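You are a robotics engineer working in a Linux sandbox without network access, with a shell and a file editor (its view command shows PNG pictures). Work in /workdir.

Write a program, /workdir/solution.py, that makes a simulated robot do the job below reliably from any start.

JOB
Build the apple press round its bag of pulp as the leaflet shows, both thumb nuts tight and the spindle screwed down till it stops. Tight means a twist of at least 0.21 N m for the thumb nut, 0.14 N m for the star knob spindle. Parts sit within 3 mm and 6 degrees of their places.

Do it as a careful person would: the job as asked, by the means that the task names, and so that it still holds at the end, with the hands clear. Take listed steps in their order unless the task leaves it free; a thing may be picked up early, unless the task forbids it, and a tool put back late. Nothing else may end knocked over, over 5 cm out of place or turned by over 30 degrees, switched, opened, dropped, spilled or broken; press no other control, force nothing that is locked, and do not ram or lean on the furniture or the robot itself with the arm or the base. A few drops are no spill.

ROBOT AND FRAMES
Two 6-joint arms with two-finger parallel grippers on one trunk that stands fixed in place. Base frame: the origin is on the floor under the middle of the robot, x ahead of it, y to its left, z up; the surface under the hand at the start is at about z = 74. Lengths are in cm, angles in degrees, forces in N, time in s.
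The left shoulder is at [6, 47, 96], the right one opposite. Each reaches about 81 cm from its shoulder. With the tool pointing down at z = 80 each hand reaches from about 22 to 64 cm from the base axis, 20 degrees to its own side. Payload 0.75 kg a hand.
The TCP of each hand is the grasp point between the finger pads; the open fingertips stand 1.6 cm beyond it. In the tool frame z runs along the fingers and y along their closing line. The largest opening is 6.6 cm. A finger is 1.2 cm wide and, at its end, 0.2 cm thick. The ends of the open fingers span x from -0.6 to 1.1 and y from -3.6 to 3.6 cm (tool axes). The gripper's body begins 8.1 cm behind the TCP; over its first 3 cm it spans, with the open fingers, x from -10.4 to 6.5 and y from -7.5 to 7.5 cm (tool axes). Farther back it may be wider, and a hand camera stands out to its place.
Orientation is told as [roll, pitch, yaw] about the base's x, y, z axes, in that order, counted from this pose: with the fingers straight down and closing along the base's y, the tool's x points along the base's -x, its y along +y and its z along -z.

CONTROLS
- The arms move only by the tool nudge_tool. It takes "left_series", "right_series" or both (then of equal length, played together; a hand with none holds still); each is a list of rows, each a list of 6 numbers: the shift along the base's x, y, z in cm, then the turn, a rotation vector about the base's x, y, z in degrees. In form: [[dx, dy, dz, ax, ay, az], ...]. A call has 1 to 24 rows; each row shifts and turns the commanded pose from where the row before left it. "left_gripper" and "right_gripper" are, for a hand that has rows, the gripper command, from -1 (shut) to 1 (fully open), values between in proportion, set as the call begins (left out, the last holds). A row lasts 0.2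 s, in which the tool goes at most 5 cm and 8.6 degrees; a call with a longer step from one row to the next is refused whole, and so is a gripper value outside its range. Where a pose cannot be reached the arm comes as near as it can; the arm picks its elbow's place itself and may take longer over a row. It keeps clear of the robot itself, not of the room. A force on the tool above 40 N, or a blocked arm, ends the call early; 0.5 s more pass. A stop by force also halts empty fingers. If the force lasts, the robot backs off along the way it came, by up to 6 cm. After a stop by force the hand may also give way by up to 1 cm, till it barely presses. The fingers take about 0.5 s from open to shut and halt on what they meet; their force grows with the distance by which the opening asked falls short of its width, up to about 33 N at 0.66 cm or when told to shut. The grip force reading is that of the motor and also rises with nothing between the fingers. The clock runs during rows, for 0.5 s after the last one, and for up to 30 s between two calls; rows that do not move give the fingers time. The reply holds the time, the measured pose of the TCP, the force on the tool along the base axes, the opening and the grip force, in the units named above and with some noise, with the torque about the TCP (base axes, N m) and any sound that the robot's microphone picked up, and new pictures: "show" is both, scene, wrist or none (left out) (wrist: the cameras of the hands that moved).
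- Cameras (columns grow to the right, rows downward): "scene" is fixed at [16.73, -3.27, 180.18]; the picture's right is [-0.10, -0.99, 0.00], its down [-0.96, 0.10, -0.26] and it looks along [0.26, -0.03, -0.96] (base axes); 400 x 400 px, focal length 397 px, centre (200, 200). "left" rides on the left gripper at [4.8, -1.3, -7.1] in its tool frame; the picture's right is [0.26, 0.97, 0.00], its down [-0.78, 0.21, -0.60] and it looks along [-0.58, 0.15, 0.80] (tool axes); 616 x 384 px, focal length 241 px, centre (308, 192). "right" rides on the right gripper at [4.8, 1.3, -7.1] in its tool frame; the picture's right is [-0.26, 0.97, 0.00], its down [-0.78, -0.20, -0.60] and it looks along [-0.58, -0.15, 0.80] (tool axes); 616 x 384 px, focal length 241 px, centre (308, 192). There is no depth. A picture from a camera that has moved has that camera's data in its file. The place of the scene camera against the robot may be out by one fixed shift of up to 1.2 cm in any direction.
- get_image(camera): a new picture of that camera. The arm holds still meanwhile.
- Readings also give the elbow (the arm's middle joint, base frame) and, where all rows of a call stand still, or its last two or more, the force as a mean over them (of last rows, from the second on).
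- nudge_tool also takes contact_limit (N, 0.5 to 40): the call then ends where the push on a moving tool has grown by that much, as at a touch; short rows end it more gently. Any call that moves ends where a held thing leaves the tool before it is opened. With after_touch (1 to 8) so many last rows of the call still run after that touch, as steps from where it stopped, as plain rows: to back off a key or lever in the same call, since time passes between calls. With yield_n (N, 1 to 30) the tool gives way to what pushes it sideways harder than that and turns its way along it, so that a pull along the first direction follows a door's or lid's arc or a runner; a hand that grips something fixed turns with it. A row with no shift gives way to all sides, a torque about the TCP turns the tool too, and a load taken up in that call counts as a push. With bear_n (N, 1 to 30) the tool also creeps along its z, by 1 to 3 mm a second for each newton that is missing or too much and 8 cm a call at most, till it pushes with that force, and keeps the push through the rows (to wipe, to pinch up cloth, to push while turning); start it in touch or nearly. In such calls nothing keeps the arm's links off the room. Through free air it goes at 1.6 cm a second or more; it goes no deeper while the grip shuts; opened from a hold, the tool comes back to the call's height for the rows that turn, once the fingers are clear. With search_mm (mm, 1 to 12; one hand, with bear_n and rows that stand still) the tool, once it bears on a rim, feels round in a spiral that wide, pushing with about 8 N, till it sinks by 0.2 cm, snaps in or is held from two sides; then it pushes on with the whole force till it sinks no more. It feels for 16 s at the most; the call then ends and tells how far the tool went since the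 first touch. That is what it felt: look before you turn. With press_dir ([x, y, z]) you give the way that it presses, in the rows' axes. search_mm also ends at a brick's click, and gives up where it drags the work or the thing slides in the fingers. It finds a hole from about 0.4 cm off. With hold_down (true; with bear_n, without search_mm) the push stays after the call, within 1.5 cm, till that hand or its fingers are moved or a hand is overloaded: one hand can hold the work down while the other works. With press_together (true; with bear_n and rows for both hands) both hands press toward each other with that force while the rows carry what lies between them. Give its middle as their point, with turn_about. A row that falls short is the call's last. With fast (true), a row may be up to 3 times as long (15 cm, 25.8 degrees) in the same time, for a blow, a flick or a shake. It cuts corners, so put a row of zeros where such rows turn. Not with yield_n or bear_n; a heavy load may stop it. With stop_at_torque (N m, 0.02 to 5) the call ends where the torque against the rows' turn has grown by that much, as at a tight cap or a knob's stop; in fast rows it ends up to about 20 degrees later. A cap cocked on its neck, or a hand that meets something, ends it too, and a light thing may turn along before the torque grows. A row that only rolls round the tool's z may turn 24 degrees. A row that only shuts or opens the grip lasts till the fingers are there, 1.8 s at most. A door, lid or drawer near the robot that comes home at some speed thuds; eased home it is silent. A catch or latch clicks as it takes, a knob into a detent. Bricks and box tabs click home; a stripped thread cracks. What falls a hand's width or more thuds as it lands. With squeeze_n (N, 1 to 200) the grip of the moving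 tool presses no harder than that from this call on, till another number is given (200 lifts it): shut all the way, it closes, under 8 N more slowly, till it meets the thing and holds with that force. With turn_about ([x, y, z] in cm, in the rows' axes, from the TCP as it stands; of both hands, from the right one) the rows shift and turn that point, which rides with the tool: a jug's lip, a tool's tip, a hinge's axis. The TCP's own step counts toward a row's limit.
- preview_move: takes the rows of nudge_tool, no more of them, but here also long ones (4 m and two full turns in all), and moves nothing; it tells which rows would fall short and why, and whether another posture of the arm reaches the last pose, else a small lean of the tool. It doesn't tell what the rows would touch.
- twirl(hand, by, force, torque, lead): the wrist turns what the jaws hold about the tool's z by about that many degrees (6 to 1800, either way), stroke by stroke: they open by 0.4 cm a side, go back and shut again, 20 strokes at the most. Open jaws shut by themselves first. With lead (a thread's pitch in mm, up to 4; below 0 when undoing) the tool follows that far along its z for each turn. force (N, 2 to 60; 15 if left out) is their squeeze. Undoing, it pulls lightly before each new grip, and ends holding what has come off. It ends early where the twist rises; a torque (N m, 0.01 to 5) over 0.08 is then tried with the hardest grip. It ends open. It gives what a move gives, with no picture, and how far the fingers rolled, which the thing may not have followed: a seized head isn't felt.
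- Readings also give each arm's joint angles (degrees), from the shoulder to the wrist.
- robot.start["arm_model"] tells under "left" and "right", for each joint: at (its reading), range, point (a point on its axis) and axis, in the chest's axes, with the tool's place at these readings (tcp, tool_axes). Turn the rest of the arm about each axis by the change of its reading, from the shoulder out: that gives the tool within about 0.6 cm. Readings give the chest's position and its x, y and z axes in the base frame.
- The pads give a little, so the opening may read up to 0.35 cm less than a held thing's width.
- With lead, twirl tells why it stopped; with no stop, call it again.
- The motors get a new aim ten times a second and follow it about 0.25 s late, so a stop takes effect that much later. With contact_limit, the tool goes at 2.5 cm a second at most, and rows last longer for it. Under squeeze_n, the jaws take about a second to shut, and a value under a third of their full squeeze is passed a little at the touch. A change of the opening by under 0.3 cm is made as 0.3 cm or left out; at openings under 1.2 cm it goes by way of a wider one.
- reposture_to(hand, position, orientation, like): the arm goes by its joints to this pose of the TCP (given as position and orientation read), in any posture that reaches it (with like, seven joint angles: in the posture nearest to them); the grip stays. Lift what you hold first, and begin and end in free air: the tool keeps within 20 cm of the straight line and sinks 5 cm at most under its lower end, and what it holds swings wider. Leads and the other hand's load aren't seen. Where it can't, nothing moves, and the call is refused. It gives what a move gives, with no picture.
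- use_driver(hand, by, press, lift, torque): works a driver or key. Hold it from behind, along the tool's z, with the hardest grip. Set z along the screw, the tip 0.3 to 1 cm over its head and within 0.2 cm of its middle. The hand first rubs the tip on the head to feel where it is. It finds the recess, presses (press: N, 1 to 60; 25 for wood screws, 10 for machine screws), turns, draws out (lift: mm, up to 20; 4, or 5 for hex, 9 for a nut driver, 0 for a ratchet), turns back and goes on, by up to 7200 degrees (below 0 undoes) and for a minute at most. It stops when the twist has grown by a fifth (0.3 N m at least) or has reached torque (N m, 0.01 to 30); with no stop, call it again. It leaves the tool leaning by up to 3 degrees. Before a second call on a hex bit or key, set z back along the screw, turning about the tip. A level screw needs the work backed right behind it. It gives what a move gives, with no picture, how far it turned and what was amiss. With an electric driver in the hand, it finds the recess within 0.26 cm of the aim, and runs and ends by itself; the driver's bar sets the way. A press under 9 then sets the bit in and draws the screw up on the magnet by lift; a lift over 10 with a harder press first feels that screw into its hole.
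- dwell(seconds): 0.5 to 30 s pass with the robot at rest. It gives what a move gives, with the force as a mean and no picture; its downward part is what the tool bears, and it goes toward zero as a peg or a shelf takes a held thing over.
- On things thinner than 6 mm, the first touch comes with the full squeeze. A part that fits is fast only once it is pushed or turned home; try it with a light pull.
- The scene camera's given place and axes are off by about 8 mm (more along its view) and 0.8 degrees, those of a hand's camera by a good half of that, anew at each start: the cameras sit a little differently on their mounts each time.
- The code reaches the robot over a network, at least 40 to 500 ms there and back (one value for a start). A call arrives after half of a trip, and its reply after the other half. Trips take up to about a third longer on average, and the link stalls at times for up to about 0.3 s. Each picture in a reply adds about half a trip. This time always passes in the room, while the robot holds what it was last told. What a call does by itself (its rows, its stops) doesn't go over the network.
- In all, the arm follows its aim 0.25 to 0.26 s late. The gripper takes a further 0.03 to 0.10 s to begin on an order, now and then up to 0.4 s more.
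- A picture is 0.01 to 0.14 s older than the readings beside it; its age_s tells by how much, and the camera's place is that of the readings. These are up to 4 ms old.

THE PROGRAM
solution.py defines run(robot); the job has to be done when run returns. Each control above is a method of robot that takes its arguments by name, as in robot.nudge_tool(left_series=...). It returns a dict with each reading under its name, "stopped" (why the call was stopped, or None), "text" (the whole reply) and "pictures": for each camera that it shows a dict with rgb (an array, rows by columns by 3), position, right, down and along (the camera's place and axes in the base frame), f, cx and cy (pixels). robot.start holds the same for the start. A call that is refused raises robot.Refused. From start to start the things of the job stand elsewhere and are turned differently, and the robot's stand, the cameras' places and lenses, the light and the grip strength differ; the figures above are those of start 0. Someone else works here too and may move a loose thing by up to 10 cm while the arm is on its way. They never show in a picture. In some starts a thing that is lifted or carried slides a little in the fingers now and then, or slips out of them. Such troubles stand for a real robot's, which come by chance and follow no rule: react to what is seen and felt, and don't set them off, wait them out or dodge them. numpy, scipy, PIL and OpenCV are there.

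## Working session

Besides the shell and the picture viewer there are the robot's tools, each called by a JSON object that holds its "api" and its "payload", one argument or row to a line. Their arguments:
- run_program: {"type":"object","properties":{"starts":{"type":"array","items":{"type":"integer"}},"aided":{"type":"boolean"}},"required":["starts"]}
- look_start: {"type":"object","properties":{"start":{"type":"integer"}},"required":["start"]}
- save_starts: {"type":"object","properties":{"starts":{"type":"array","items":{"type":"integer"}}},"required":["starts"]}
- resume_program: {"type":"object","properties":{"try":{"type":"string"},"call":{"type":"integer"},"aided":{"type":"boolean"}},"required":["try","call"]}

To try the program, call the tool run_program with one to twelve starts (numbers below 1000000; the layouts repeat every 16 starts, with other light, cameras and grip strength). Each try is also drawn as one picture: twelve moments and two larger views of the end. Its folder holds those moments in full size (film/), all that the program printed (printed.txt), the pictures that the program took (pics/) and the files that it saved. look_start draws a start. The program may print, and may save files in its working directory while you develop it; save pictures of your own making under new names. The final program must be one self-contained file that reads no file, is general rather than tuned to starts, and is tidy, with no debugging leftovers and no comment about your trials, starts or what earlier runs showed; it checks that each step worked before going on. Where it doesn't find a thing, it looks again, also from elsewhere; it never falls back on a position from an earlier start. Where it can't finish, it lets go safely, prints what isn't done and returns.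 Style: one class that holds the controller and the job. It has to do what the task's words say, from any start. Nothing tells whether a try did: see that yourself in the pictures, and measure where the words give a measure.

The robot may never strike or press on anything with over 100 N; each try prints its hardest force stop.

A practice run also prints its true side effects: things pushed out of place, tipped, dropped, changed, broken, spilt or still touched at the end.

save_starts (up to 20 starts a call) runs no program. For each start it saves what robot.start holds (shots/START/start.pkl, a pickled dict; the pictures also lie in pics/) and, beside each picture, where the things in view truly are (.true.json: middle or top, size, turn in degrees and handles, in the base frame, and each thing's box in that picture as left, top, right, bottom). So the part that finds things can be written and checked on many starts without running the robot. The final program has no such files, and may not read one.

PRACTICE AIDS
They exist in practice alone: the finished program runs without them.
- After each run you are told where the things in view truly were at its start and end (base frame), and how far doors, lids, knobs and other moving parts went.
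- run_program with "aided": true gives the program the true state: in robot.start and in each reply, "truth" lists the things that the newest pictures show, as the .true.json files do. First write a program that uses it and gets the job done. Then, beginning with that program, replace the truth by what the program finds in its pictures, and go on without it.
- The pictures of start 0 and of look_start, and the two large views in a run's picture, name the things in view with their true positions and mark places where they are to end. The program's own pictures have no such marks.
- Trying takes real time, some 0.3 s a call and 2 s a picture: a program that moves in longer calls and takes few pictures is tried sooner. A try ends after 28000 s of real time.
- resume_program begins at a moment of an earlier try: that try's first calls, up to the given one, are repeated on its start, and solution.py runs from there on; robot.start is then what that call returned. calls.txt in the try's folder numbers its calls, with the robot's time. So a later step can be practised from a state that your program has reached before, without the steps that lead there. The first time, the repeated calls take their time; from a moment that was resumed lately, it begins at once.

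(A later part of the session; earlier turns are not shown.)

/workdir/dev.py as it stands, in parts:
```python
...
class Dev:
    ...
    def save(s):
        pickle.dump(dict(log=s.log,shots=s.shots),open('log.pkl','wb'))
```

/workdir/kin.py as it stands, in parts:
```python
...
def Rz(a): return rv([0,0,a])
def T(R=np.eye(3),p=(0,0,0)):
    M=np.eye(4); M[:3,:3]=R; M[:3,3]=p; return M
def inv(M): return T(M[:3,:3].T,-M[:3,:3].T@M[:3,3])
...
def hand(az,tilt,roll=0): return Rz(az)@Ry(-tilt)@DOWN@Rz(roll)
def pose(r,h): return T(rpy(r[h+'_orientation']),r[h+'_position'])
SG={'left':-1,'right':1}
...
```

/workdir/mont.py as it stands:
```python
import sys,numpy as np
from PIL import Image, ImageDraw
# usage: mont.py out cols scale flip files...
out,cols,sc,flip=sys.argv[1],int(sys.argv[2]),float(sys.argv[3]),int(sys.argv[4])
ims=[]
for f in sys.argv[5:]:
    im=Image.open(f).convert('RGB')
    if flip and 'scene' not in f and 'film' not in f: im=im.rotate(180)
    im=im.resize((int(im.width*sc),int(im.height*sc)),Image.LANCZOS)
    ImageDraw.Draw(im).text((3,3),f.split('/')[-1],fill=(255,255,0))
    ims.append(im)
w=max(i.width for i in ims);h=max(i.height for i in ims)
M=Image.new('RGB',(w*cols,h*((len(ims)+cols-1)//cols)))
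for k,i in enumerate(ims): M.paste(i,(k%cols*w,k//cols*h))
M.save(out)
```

```bash
cd /workdir; head -22 runs/004_start0/printed.txt; ls runs/004_start0/pics | grep png | tr '\n' ' '; python3 mont.py v/m.png 3 1 1 $(ls runs/004_start0/pics/*right.png | tail -n +2 | head -12)
```

```text
go right [ 40. -14.  98.] err [-0.1   0.03 -0.4 ] [ 0.15  1.35 -0.21] q [43.8 24.5 71.8  1.  84.7 13.8] F [6.7, 7.4, 1.9] None
zero [39.89, -13.98, 97.6] [0.8, 1.1, 29.8] [6.2, 6.52, 0.73]
zero [39.88, -13.99, 97.61] [0.8, 1.1, 29.8] [4.62, 4.86, 0.03]
0 1 [-0.33 -0.01 -0.38] [-0.43  0.04 -0.09] [-0.42  0.01  0.24] [-0.36  0.01  0.19] [-0.39  0.    0.22] [-0.32  0.    0.15] [-7.1, -5.9, -3.7]
0 -1 [-0.09  0.02  0.16] [0.13 0.06 0.18] [ 0.22 -0.06 -0.14] [ 0.32 -0.06 -0.33] [ 0.35 -0.04 -0.42] [ 0.29 -0.02 -0.37] [7.5, 6.1, 0.5]
0 -1 [ 0.27  0.03 -0.42] [ 0.33 -0.06 -0.36] [ 0.26 -0.11 -0.37] [ 0.31 -0.07 -0.33] [ 0.24 -0.14 -0.3 ] [ 0.33 -0.11 -0.32] [7.6, 6.2, 1.2]
0 1 [ 0.03 -0.13 -0.29] [-0.13 -0.13 -0.22] [-0.24 -0.02  0.1 ] [-0.33  0.06  0.28] [-0.39  0.09  0.24] [-0.37  0.01  0.21] [-7.1, -5.6, -2.1]
1 1 [-0.24 -0.1   0.23] [-0.14 -0.21  0.18] [-0.04 -0.31  0.2 ] [ 0.04 -0.36  0.28] [-0.01 -0.34  0.23] [ 0.06 -0.3   0.21] [-6.4, -7.8, -1.6]
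1 -1 [ 0.07 -0.08  0.21] [0.08 0.13 0.11] [0.05 0.28 0.03] [-0.06  0.34 -0.4 ] [ 0.02  0.36 -0.41] [-0.06  0.47 -0.39] [6.4, 6.6, 0.5]
1 -1 [-0.05  0.44 -0.45] [-0.05  0.39 -0.37] [ 0.01  0.34 -0.43] [-0.05  0.26 -0.43] [-0.08  0.33 -0.35] [-0.12  0.38 -0.33] [6.9, 6.6, 1.1]
1 1 [-0.12  0.17 -0.33] [-0.16 -0.07 -0.32] [-0.11 -0.22 -0.15] [-0.09 -0.35  0.01] [-0.11 -0.41  0.18] [-0.06 -0.35  0.29] [-4.8, -5.7, -3.4]
2 1 [ 0.   -0.32  0.26] [ 0.01 -0.27  0.18] [-0.09 -0.32 -0.  ] [-0.04 -0.3  -0.01] [-0.07 -0.29 -0.02] [ 0.   -0.24  0.1 ] [-4.7, -4.4, -2.7]
2 -1 [ 0.03 -0.12  0.3 ] [ 0.1  -0.05  0.51] [ 0.13 -0.04  0.58] [0.13 0.   0.61] [0.12 0.   0.61] [ 0.11 -0.03  0.57] [2.4, 2.3, 2.7]
2 -1 [ 0.1  -0.04  0.52] [ 0.08 -0.03  0.63] [0.12 0.   0.73] [0.13 0.02 0.8 ] [ 0.12 -0.01  0.62] [0.1  0.   0.62] [1.8, 1.2, 2.7]
2 1 [ 0.01 -0.11  0.4 ] [-0.07 -0.19  0.19] [-0.15 -0.23  0.11] [-0.2  -0.27 -0.05] [-0.16 -0.23 -0.04] [-0.2  -0.25 -0.19] [-3.4, -4.7, -2.1]
go right [46.25 -8.54 93.78] err [-0.43  0.    0.08] [ 0.6   1.15 -0.01] q [43.6 45.3 42.8  1.2 92.3  3.6] F [-8.6, -9.2, -1.8] None
go right [46.7  -7.01 91.87] err [ 0.04 -0.16  0.08] [ 0.4 -0.1  0. ] q [44.3 50.3 37.2  0.3 92.2 44.3] F [4.5, 3.3, 3.1] None
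unreachable (array([48.5, -7.5, 78. ]), 40, -10, 22)
go right [47.6  -8.77 90.92] err [-0.32  0.1  -0.81] [ 0.06  2.21 -0.21] q [ 42.3  50.4  40.5   1.5  90.7 -27.5] F [3.7, 4.0, -0.2] None
go right [ 44.71 -11.09  95.99] err [ 0.08 -0.17 -0.82] [-0.03  1.8   0.5 ] q [42.5 23.1 80.6  0.5 57.7  2. ] F [7.1, 5.9, 0.9] None
go right [46.73 -6.25 92.83] err [-0.06 -0.17 -0.14] [-0.33 -0.31 -0.1 ] q [45.1 53.6 29.4 -0.5 97.  65.1] F [-10.1, -10.8, -2.0] None
go right [ 48.42 -15.39 104.07] err [-0.    0.24 -1.08] [-0.57  3.3   0.18] q [ 30.1  30.7  53.5  18.4  88.7 -58.8] F [1.3, 0.6, -1.7] None
000_left.png 000_right.png 000_scene.png 090_right.png 092_right.png 095_right.png 097_right.png 100_right.png 102_right.png 106_right.png 108_right.png 111_right.png 113_right.png 116_right.png 120_left.png 122_left.png 124_left.png 128_left.png 130_left.png 133_left.png 135_left.png 139_left.png 
```

View /workdir/v/m.png

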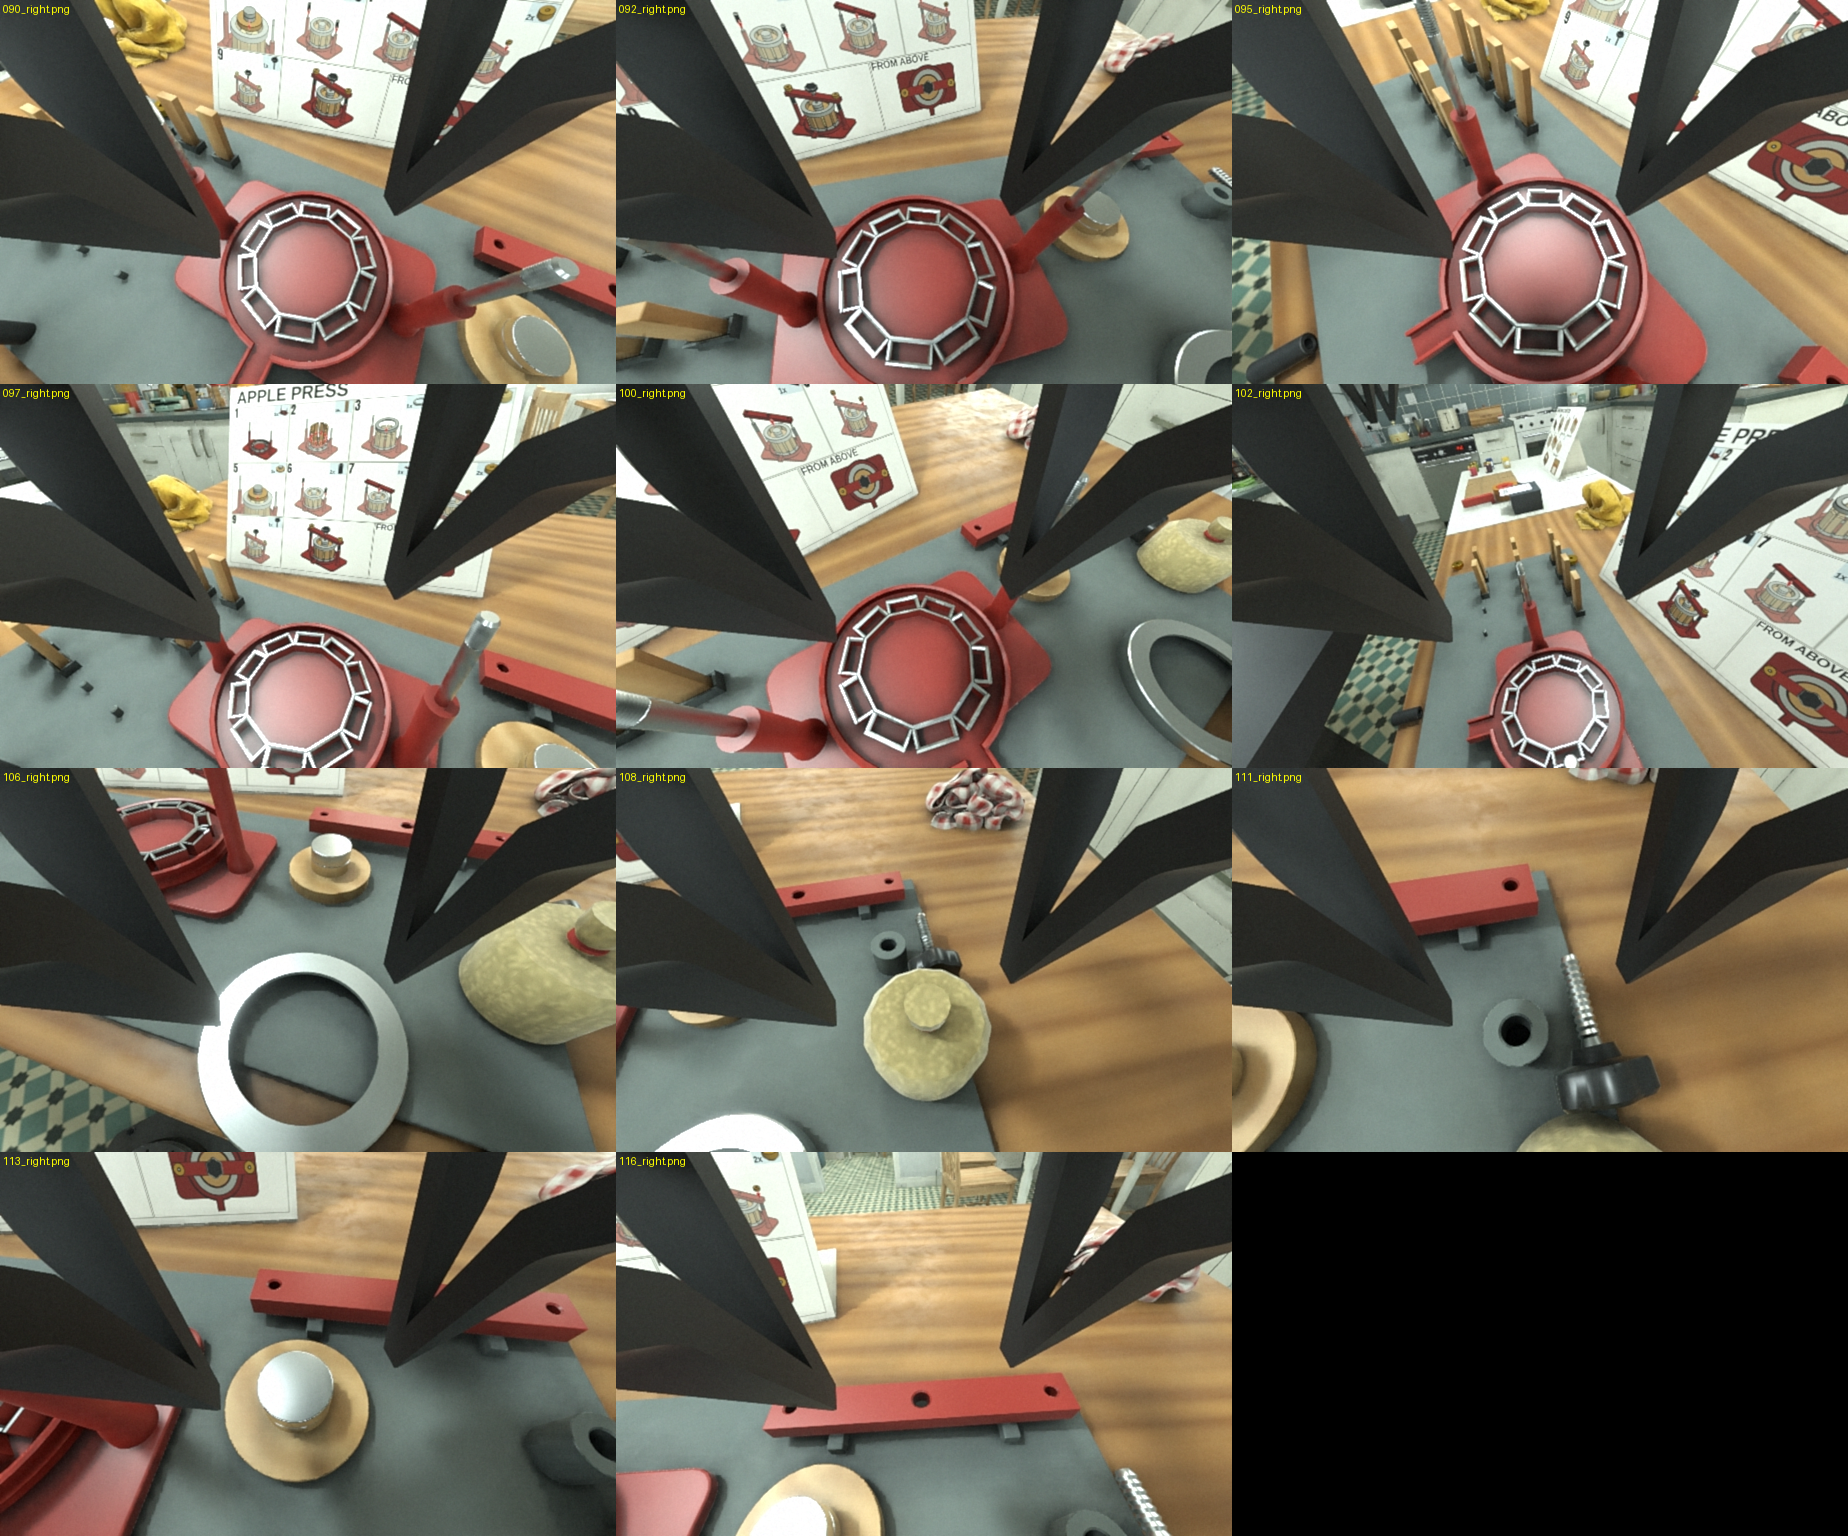

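```bash
cd /workdir; cat > crop.py <<'E'
import sys,numpy as np
from PIL import Image, ImageDraw
# crop.py out cols  file:x0,y0,x1,y1:scale ...   (coordinates in the picture turned by 180 deg for hand cameras)
out,cols=sys.argv[1],int(sys.argv[2]); ims=[]
for a in sys.argv[3:]:
    f,b,s=a.split(':'); b=tuple(map(int,b.split(','))); s=float(s)
    im=Image.open(f).convert('RGB')
    if 'scene' not in f and 'film' not in f and '/v/' not in f and not f.startswith('v/'): im=im.rotate(180)
    im=im.crop(b); ims.append(im.resize((int(im.width*s),int(im.height*s)),Image.BICUBIC))
rows=[ims[i:i+cols] for i in range(0,len(ims),cols)]
M=Image.new('RGB',(max(sum(i.width for i in r) for r in rows),sum(max(i.height for i in r) for r in rows)))
y=0
for r in rows:
    x=0
    for i in r: M.paste(i,(x,y)); x+=i.width
    y+=max(i.height for i in r)
M.save(out)
E
P=runs/004_start0/pics; python3 crop.py v/m.png 2 $P/095_right.png:170,150,480,384:3 $P/090_right.png:380,220,600,384:4 $P/111_right.png:230,170,450,360:4 $P/135_left.png:150,150,450,384:3
```

```text
(no output)
```

View /workdir/v/m.png

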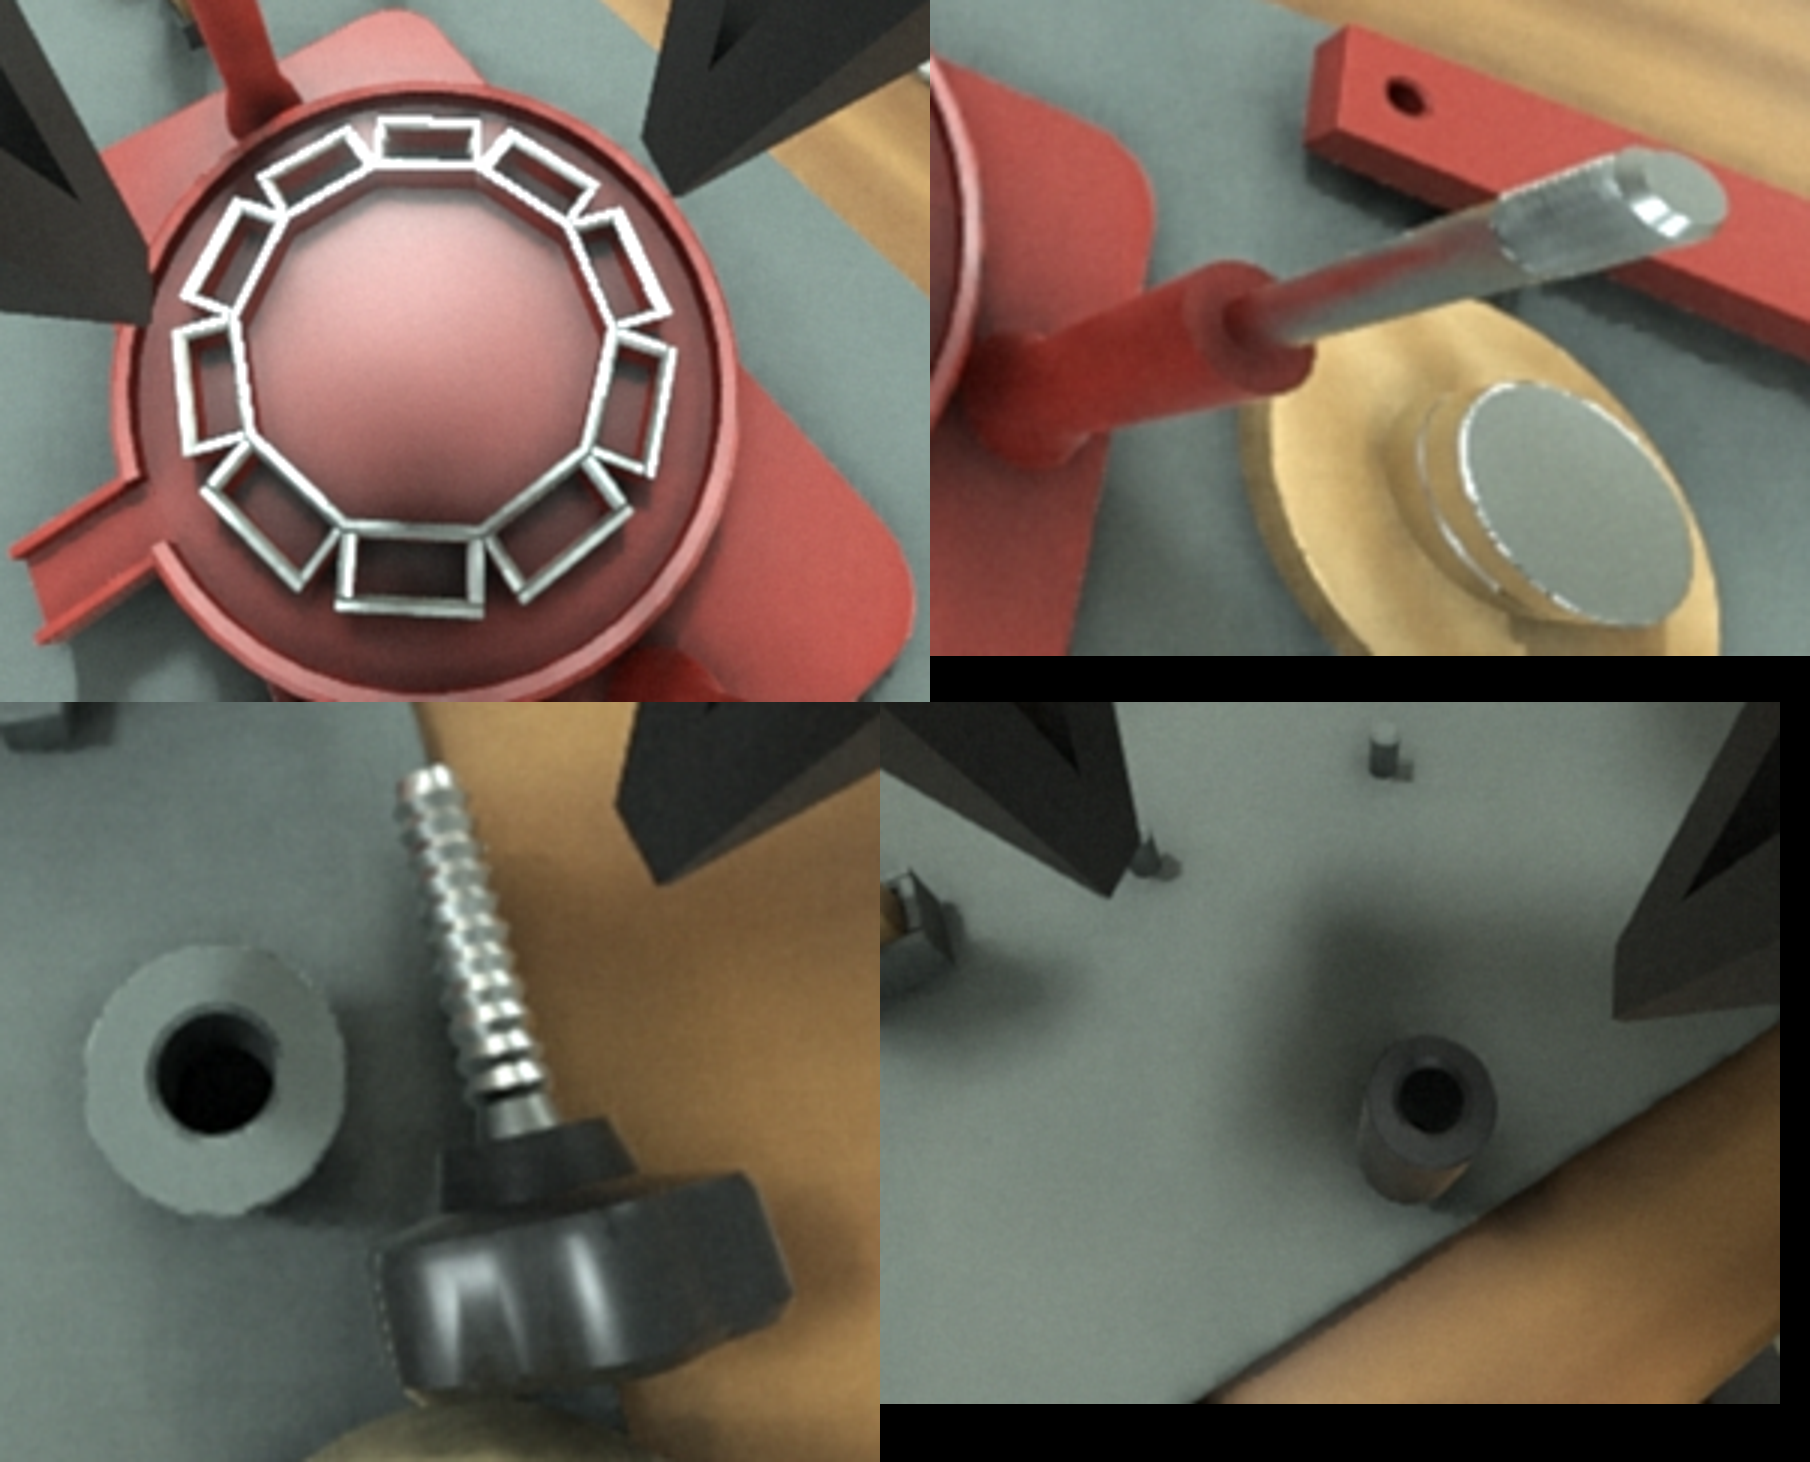

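```bash
cd /workdir; python3 mont.py v/m2.png 3 1 1 $(ls runs/004_start0/pics/*left.png | tail -n +2 | sed -n '1p;3p;4p;5p;6p;8p')
```

```text
(no output)
```

View /workdir/v/m2.png

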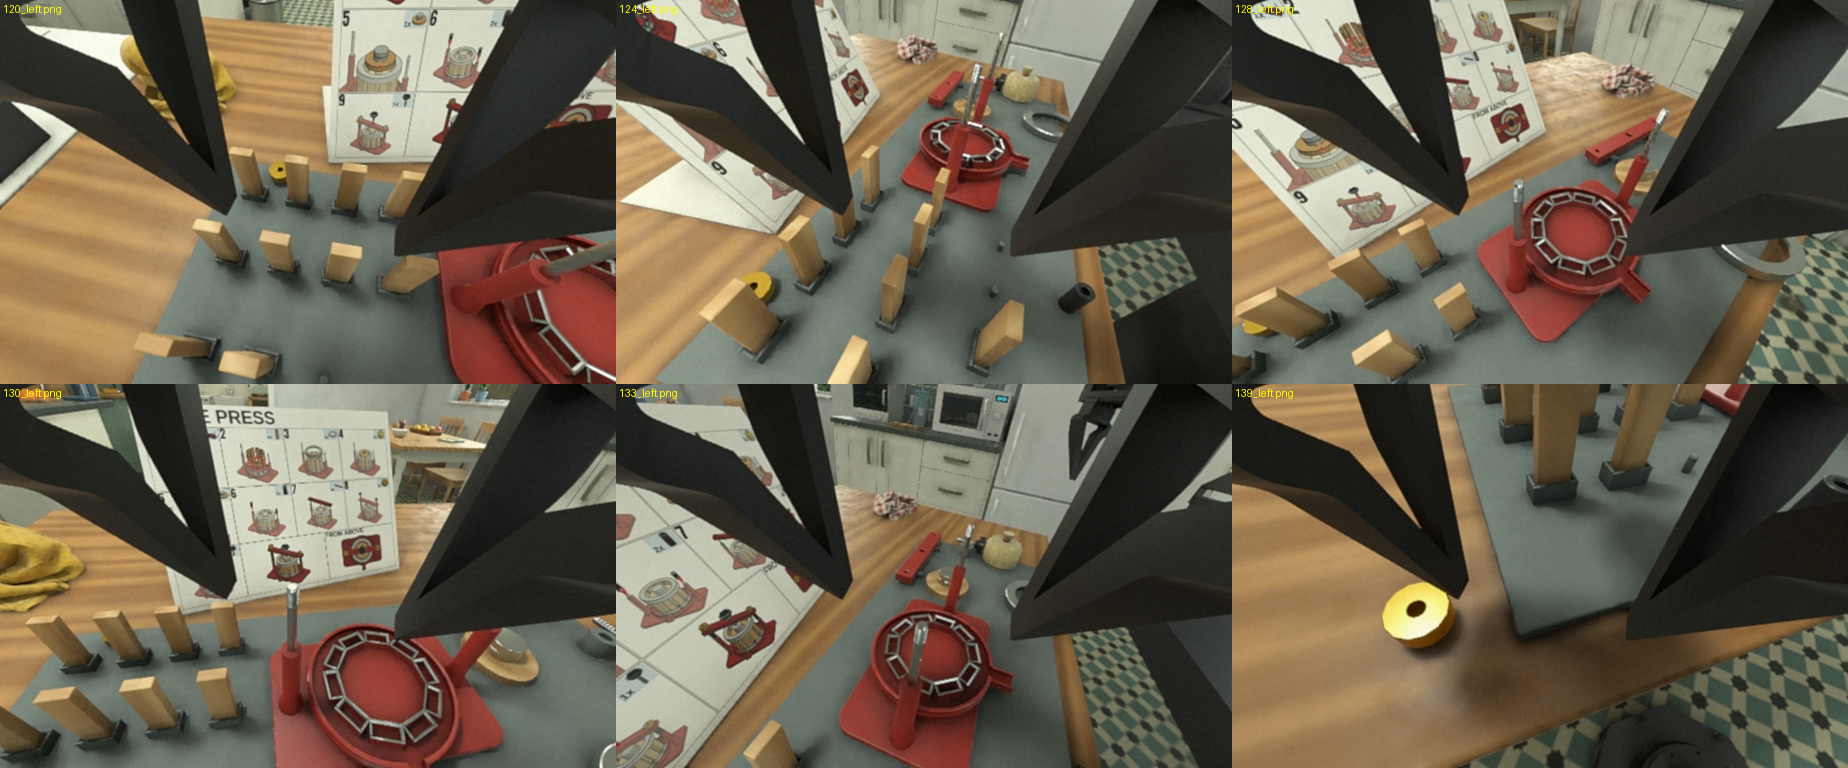

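```bash
cd /workdir; cat > eng.py <<'E'
import numpy as np, cv2
from kin import *
from PIL import Image
def ap(M,P): return P@M[:3,:3].T+M[:3,3]
class Shape:
    def __init__(s):
        s.P=np.zeros((0,3)); s.D=np.zeros((0,3)); s.K=np.zeros(0,int); s.rounds=[]; s.boxes=[]; s.tubes=[]
    def add(s,P,D,k): s.P=np.r_[s.P,P]; s.D=np.r_[s.D,D]; s.K=np.r_[s.K,np.full(len(P),k)]
    def line(s,a,b,n,k=0):
        a=np.array(a,float);b=np.array(b,float); t=((np.arange(n)+1)/(n+1))[:,None]
        s.add(a+(b-a)*t,np.tile((b-a)/np.linalg.norm(b-a),(n,1)),k)
    def circle(s,c,r,n,k=0,a0=0,a1=360):
        a=np.radians(a0+(a1-a0)*(np.arange(n)+.5)/n); z=0*a
        s.add(np.c_[np.cos(a),np.sin(a),z]*r+c,np.c_[-np.sin(a),np.cos(a),z],k)
    def box(s,M,size,n=(4,4,4),bottom=True,edges=True):
        h=np.array(size)/2; s.boxes.append((M,h))
        if not edges: return
        for ax in range(3):
            o=[i for i in range(3) if i!=ax]
            for u in(-1,1):
                for v in(-1,1):
                    a=np.zeros(3); a[o[0]]=u*h[o[0]]; a[o[1]]=v*h[o[1]]; b=a.copy(); a[ax]=-h[ax]; b[ax]=h[ax]
                    if ax<2 and a[2]<0 and not bottom: continue
                    s.line(ap(M,a),ap(M,b),n[ax])
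    def tube(s,xy,r,z0,z1,ri=0): s.tubes.append((np.array(xy,float),r,ri,z0,z1))
    def side(s,xy,r,z0,z1,n,r1=None): s.rounds.append((np.array(xy,float),r,r if r1 is None else r1,z0,z1,n))
    def samples(s,eye):
        P=[s.P];D=[s.D];K=[s.K]
        for xy,r0,r1,z0,z1,n in s.rounds:
            e=eye[:2]-xy; d=np.linalg.norm(e); a=np.arctan2(e[1],e[0])
            b=np.arccos(np.clip((r0+(r1-r0)*(eye[2]-z0)/(z1-z0))/d,-1,1))
            for g in(a+b,a-b):
                u=np.array([np.cos(g),np.sin(g)]); A=np.r_[xy+r0*u,z0]; B=np.r_[xy+r1*u,z1]; t=((np.arange(n)+.5)/n)[:,None]
                P.append(A+(B-A)*t); D.append(np.tile((B-A)/np.linalg.norm(B-A),(n,1))); K.append(np.zeros(n,int))
        return np.vstack(P),np.vstack(D),np.concatenate(K)
    def hides(s,eye,P,eps=0.04):
        out=np.zeros(len(P),bool); d=P-eye
        with np.errstate(all='ignore'):
            for M,h in s.boxes:
                o=(eye-M[:3,3])@M[:3,:3]; v=d@M[:3,:3]; a=(-(h-eps)-o)/v; b=((h-eps)-o)/v
                out|=np.maximum(np.minimum(a,b).max(1),0)<np.minimum(np.maximum(a,b).min(1),1)
            for xy,r,ri,z0,z1 in s.tubes:
                o=eye[:2]-xy; A=(d[:,:2]**2).sum(1); B=d[:,:2]@o
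                def span(r):
                    q=np.sqrt(B*B-A*(o@o-r*r)); return (-B-q)/A,(-B+q)/A
                a=(z0+eps-eye[2])/d[:,2]; b=(z1-eps-eye[2])/d[:,2]; t0,t1=span(r-eps)
                t0=np.maximum(np.maximum(t0,np.minimum(a,b)),0); t1=np.minimum(np.minimum(t1,np.maximum(a,b)),1)
                hit=t0<t1
                if ri:
                    s0,s1=span(ri+eps); hit&=~((s0<t0)&(t1<s1))
                out|=hit
        return out
class Pic:
    def __init__(s,c,mask=None):
        s.c=c; s.rgb=c['rgb']; s.f=c['f']; s.cc=np.array([c['cx'],c['cy']])-.5
        s.T0=T(np.c_[c['right'],c['down'],c['along']],c['position'])
        u,_,v=np.linalg.svd(s.T0[:3,:3]); s.T0[:3,:3]=u@v
        s.T=s.T0.copy()
        im=cv2.GaussianBlur(s.rgb.astype(np.float32),(0,0),0.6)
        s.im=im
        s.steel=np.clip(((im[...,1]+im[...,2])/2+5)/(im[...,0]+5),0.4,0.95)*200
        s.free=np.ones(s.rgb.shape[:2],bool) if mask is None else ~mask
    def proj(s,P,C=None):
        Q=ap(inv(s.T if C is None else C),P); return Q[...,:2]/Q[...,2:]*s.f+s.cc
    def ray(s,uv,C=None):
        C=s.T if C is None else C
        uv=np.asarray(uv,float); d=np.concatenate([(uv-s.cc)/s.f,np.ones(uv.shape[:-1]+(1,))],-1); return d@C[:3,:3].T
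    def hit(s,uv,z):
        d=s.ray(uv); return s.T[:3,3]+d*((z-s.T[2,3])/d[...,2:])
    def ok(s,P,uv,m=3):
        H,W=s.free.shape; z=ap(inv(s.T),P)[:,2]
        g=(z>1)&(uv[:,0]>m)&(uv[:,0]<W-1-m)&(uv[:,1]>m)&(uv[:,1]<H-1-m)
        i=np.round(uv[g]).astype(int); g[g]=s.free[i[:,1],i[:,0]]; return g
    def normals(s,P,D):
        uv=s.proj(P); t=s.proj(P+D*0.01)-uv; t/=np.linalg.norm(t,axis=1,keepdims=True)+1e-12
        return uv,np.c_[-t[:,1],t[:,0]]
    def profile(s,uv,n,K,z,L):
        o=np.arange(-L-4,L+4.01,.5); t=np.c_[n[:,1],-n[:,0]]
        G=(uv[:,None]+o[None,:,None]*n[:,None]).astype(np.float32)
        def get(im): return sum(cv2.remap(im,G+(t*k)[:,None].astype(np.float32),None,cv2.INTER_LINEAR,borderMode=cv2.BORDER_REPLICATE) for k in(-1.2,0,1.2))/3
        p=get(s.im); S=np.linalg.norm(p[:,9:-7]-p[:,7:-9],axis=2)
        if (K==1).any():
            q=get(s.steel); from scipy.ndimage import gaussian_filter1d as gf
            Rg=-gf(q,3,axis=1,order=2)[:,8:-8]*25
            S=np.where((K==1)[:,None],Rg,S)
        return o[8:-8],S
def peaks(o,S,thr=5,sig=None):
    c=S[:,1:-1]; pk=(c>S[:,:-2])&(c>=S[:,2:])&(c>thr)
    off=o[1:-1]+0.25*(S[:,:-2]-S[:,2:])/np.minimum(S[:,:-2]-2*c+S[:,2:],-1e-6)
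    sc=np.where(pk,np.sqrt(np.maximum(c,0))*np.exp(-.5*(o[1:-1]/sig)**2),0); j=sc.argmax(1); i=np.arange(len(j))
    return off[i,j],sc[i,j]>0,c[i,j]
def draw(pic,uvs,box=None,sc=2,flip=True):
    im=pic.rgb
    H,W=im.shape[:2]
    im=cv2.resize(im,None,fx=sc,fy=sc,interpolation=cv2.INTER_CUBIC)
    for uv,col in uvs:
        for p in uv:
            if np.all(np.abs(p)<5000): cv2.circle(im,(int(((p[0]+.5)*sc-.5)*16),int(((p[1]+.5)*sc-.5)*16)),18,col,-1,cv2.LINE_AA,4)
    if flip and W>400: im=im[::-1,::-1]
    if box: im=im[int(box[1]*sc):int(box[3]*sc),int(box[0]*sc):int(box[2]*sc)]
    return np.ascontiguousarray(im)
def sheet(ims,cols,out):
    w=max(i.shape[1] for i in ims);h=max(i.shape[0] for i in ims)
    M=np.zeros((h*((len(ims)+cols-1)//cols),w*cols,3),np.uint8)
    for k,i in enumerate(ims): M[k//cols*h:k//cols*h+i.shape[0],k%cols*w:k%cols*w+i.shape[1]]=i
    Image.fromarray(M).save(out)
E
cat > cal1.py <<'E'
from eng import *
import pickle
np.set_printoptions(precision=2,suppress=True,linewidth=170)
L=pickle.load(open('runs/004_start0/log.pkl','rb'))
shots=L['shots']
def fmask(h):
    a=np.array([c['rgb'].max(2) for c in shots if c['cam']==h]).astype(float)
    m=(np.percentile(a,80,axis=0)<95).astype(np.uint8)
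    m=cv2.morphologyEx(m,cv2.MORPH_OPEN,np.ones((5,5)))
    return cv2.dilate(m,np.ones((9,9)))>0
FM={h:fmask(h) for h in SG}
G=dict(bx=48.5,by=-7.5,yaw=0,rc=5.0,sw=1.4,st=.7,zr=77.8,py=10,rp=.85,zp=84.5,rr=.4,zt=91,tr=7.3,tz=77.8,px=7,pyy=11.5,pz=75.7)
def build(g):
    s=Shape(); B=T(Rz(g['yaw']),[g['bx'],g['by'],0])
    for k in range(10):
        M=B@T(Rz(90+36*k))@T(p=[g['rc'],0,g['zr']]); a,b=g['st'],g['sw']
        for p,q,n in(((a,-b),(a,b),5),((-a,-b),(-a,b),5),((-a,b),(a,b),1),((-a,-b),(a,-b),1)):
            s.line(ap(M,np.r_[p,0]),ap(M,np.r_[q,0]),n,1)
    for sg in(-1,1):
        xy=ap(B,np.array([0,sg*g['py'],0]))[:2]
        s.side(xy,g['rp'],79,g['zp'],8); s.tube(xy,g['rp'],75,g['zp']); s.circle(np.r_[xy,g['zp']],g['rp'],12)
        s.side(xy,g['rr'],g['zp'],g['zt']-.2,8); s.tube(xy,g['rr'],75,g['zt']); s.circle(np.r_[xy,g['zt']],g['rr']*.8,8)
        s.line(ap(B,np.array([-g['px']+2,sg*g['pyy'],g['pz']])),ap(B,np.array([g['px']-2,sg*g['pyy'],g['pz']])),10)
        s.line(ap(B,np.array([sg*g['px'],-g['pyy']+2,g['pz']])),ap(B,np.array([sg*g['px'],g['pyy']-2,g['pz']])),16)
    s.circle([g['bx'],g['by'],g['tz']],g['tr'],50,a0=-170,a1=170); s.tube([g['bx'],g['by']],g['tr'],75,g['tz']-.6)
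    for x,y in [(x,y) for x in(56.5,48) for y in(26,20.2,14.4,8.6)]+[(39.5,26),(39.5,20.2)]:
        s.box(T(p=[x,y,79.9]),[1,2.4,7],(1,3,7),bottom=False)
    s.box(T(p=[58.5,-34,76.9]),[3.2,22.6,1.6],(3,20,1))
    return s
if __name__=='__main__':
    s=build(G); ims=[]
    for i in(0,1,2,11,13,14):
        p=Pic(shots[i],FM[shots[i]['cam']]); P,D,K=s.samples(p.T[:3,3]); uv=p.proj(P); g=p.ok(P,uv)&~s.hides(p.T[:3,3],P)
        ims.append(draw(p,[(uv[g],(0,255,0))],sc=1.5))
    sheet(ims,2,'v/m.png')
E
python3 cal1.py
```

```text
(no output)
```

View /workdir/v/m.png

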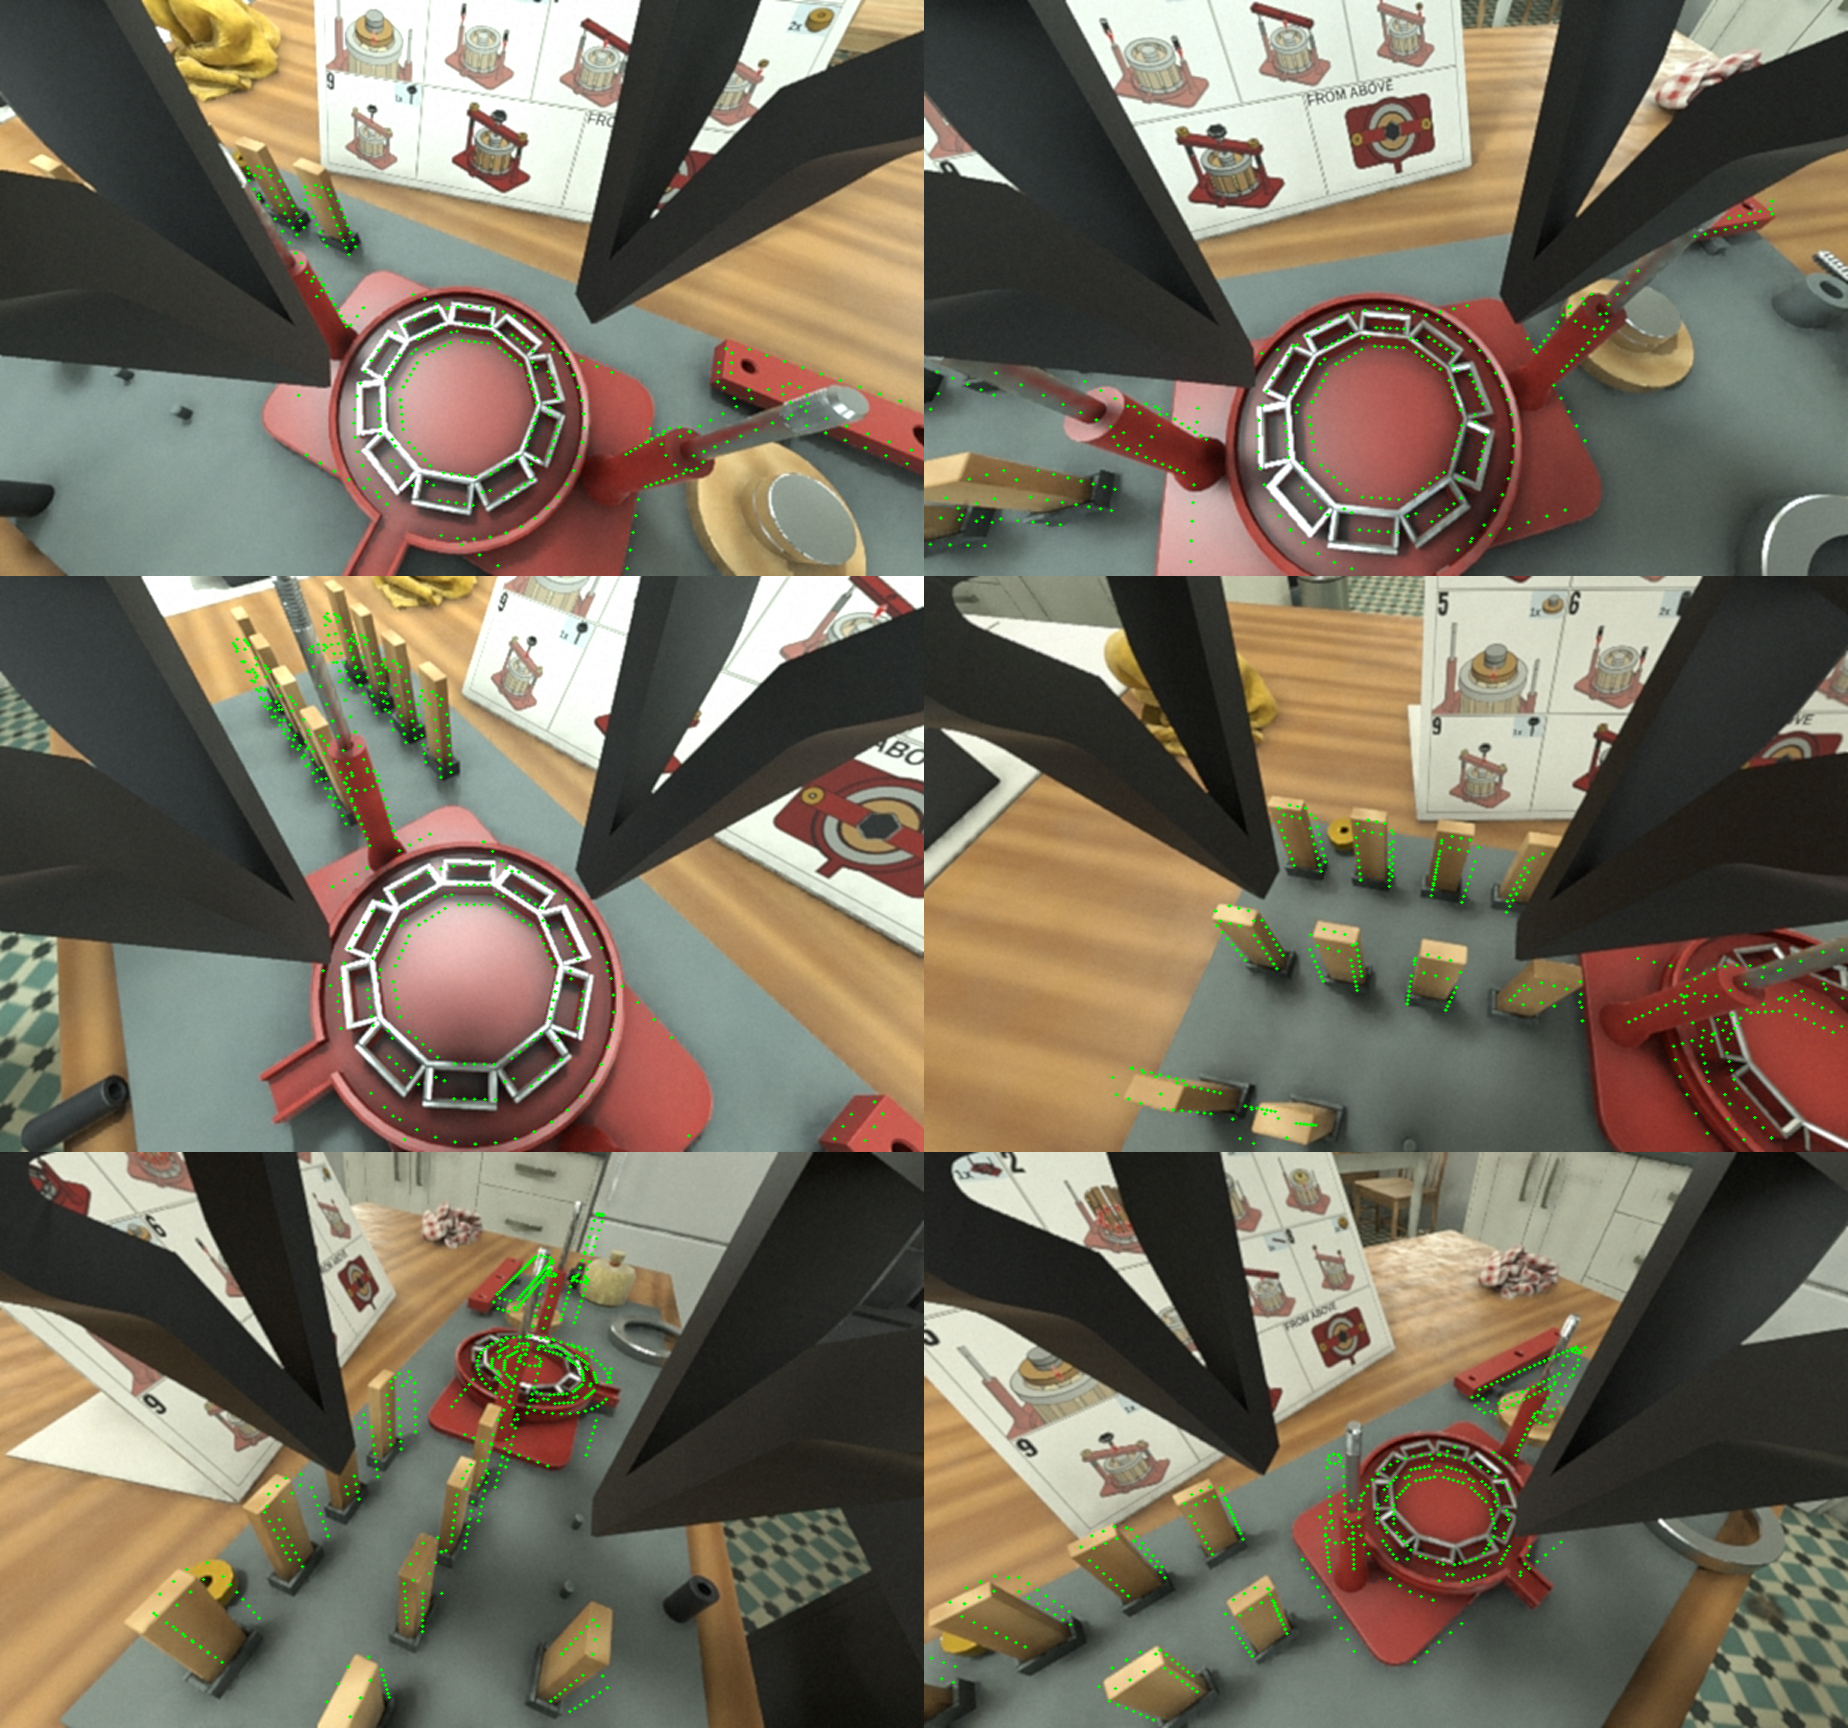

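```bash
cd /workdir; cat > cal2.py <<'E'
from cal1 import *
from scipy.optimize import least_squares
def tile(k,p): return np.array([615.5-(p[0]-k%2*924)/1.5,383.5-(p[1]-k//2*576)/1.5])
S=lambda x,y:(lambda g:np.array([x,y,83.4]))
def V(a): return lambda g:np.array([g['bx'],g['by'],g['zr']])+Rz(a+g['yaw'])@[(g['rc']-g['st'])/np.cos(np.radians(18)),0,0]
def Po(sg,z): return lambda g:np.array([g['bx'],g['by'],g[z]])+Rz(g['yaw'])@[0,sg*g['py'],0]
obs={0:[(S(56.5,8.6),(313,166)),(S(56.5,14.4),(251,147)),(Po(-1,'zt'),(847,403)),(Po(-1,'zp'),(688,455))]+[(V(180+36*i),p) for i,p in enumerate([(415,477),(476,483),(522,455),(540,405),(530,360),(494,332),(448,328),(405,343),(385,380),(385,433)])],
1:[(Po(1,'zp'),(1095,414)),(Po(-1,'zp'),(1597,311))]+[(V(72+36*i),p) for i,p in enumerate([(1288,402),(1293,462),(1330,510),(1398,514),(1452,482),(1468,425),(1455,372),(1412,338),(1360,336),(1312,362)])],
2:[(S(56.5,8.6),(432,671)),(S(48,8.6),(315,716)),(S(56.5,14.4),(397,641)),(Po(1,'zp'),(347,743))]+[(V(180+36*i),((170+p[0]/3)*1.5,576+(150+p[1]/3)*1.5)) for i,p in enumerate([(250,435),(342,525),(482,532),(590,450),(615,325),(572,218),(482,168),(375,165),(282,215),(232,315)])],
3:[(S(56.5,26),(1287,803)),(S(56.5,20.2),(1370,815)),(S(56.5,14.4),(1456,827)),(S(48,26),(1236,913)),(S(48,20.2),(1337,931)),(S(48,14.4),(1443,950)),(S(48,8.6),(1557,971)),(S(39.5,26),(1150,1093)),(S(39.5,20.2),(1284,1122)),(Po(1,'zp'),(1742,985))],
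4:[(S(56.5,8.6),(380,1378)),(S(56.5,20.2),(268,1488)),(S(56.5,26),(158,1597)),(S(48,8.6),(488,1413)),(S(48,14.4),(460,1467)),(S(48,20.2),(415,1548)),(S(48,26),(355,1685)),(S(39.5,20.2),(588,1620)),(Po(1,'zt'),(543,1252)),(Po(-1,'zt'),(577,1204))],
5:[(S(56.5,8.6),(1195,1492)),(S(56.5,14.4),(1097,1538)),(S(56.5,20.2),(968,1600)),(S(48,8.6),(1251,1594)),(S(48,14.4),(1140,1672)),(Po(1,'zt'),(1354,1424)),(Po(1,'zp'),(1352,1510)),(Po(-1,'zt'),(1573,1320))]}
idx=(0,1,2,11,13,14); pics=[Pic(shots[i],FM[shots[i]['cam']]) for i in idx]
names=['bx','by','yaw','rc','zr','py','zp','zt']
def tw(C,x): return T(rv(x[3:])@C[:3,:3],C[:3,3]+x[:3])
def res(x):
    g=dict(G); g.update(zip(names,x[36:])); r=[]
    for k in obs:
        C=tw(pics[k].T0,x[6*k:6*k+6]); r+=[pics[k].proj(f(g),C)-tile(k,p) for f,p in obs[k]]; r.append(x[6*k:6*k+6]/[1,1,1,4,4,4])
    return np.concatenate(r)
o=least_squares(res,np.r_[np.zeros(36),[G[n] for n in names]],loss='soft_l1')
print(dict(zip(names,o.x[36:].round(2))),np.abs(o.fun).mean()); print(o.x[:36].reshape(6,6))
G.update(zip(names,o.x[36:])); G.update(px=8,pyy=12,tr=8,tz=G['zr']-.3)
s=build(G); ims=[]
for k,p in enumerate(pics):
    p.T=tw(p.T0,o.x[6*k:6*k+6]); P,D,K=s.samples(p.T[:3,3]); uv=p.proj(P); g=p.ok(P,uv)&~s.hides(p.T[:3,3],P)
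    if k in(0,1,2,5): ims.append(draw(p,[(uv[g],(0,255,0))],sc=1.5))
sheet(ims,2,'v/m.png'); pickle.dump((G,{i:p.T for i,p in zip(idx,pics)}),open('cal2.pkl','wb'))
E
python3 cal2.py
```

```text
{'bx': np.float64(47.79), 'by': np.float64(-7.95), 'yaw': np.float64(-0.41), 'rc': np.float64(5.31), 'zr': np.float64(78.63), 'py': np.float64(9.72), 'zp': np.float64(85.67), 'zt': np.float64(92.49)} 0.8020286946074346
[[ 0.37 -0.31 -0.41 -1.75  1.85  1.41]
 [-0.06 -1.43 -0.67  0.47  0.84  2.22]
 [ 0.01 -0.57 -0.94 -0.75  0.88  1.27]
 [-0.17  1.14 -0.07 -1.09  1.83 -4.39]
 [ 1.05  0.97  0.01 -1.67  3.06 -5.16]
 [ 0.14  1.18  0.03 -0.01  1.09 -4.51]]
```

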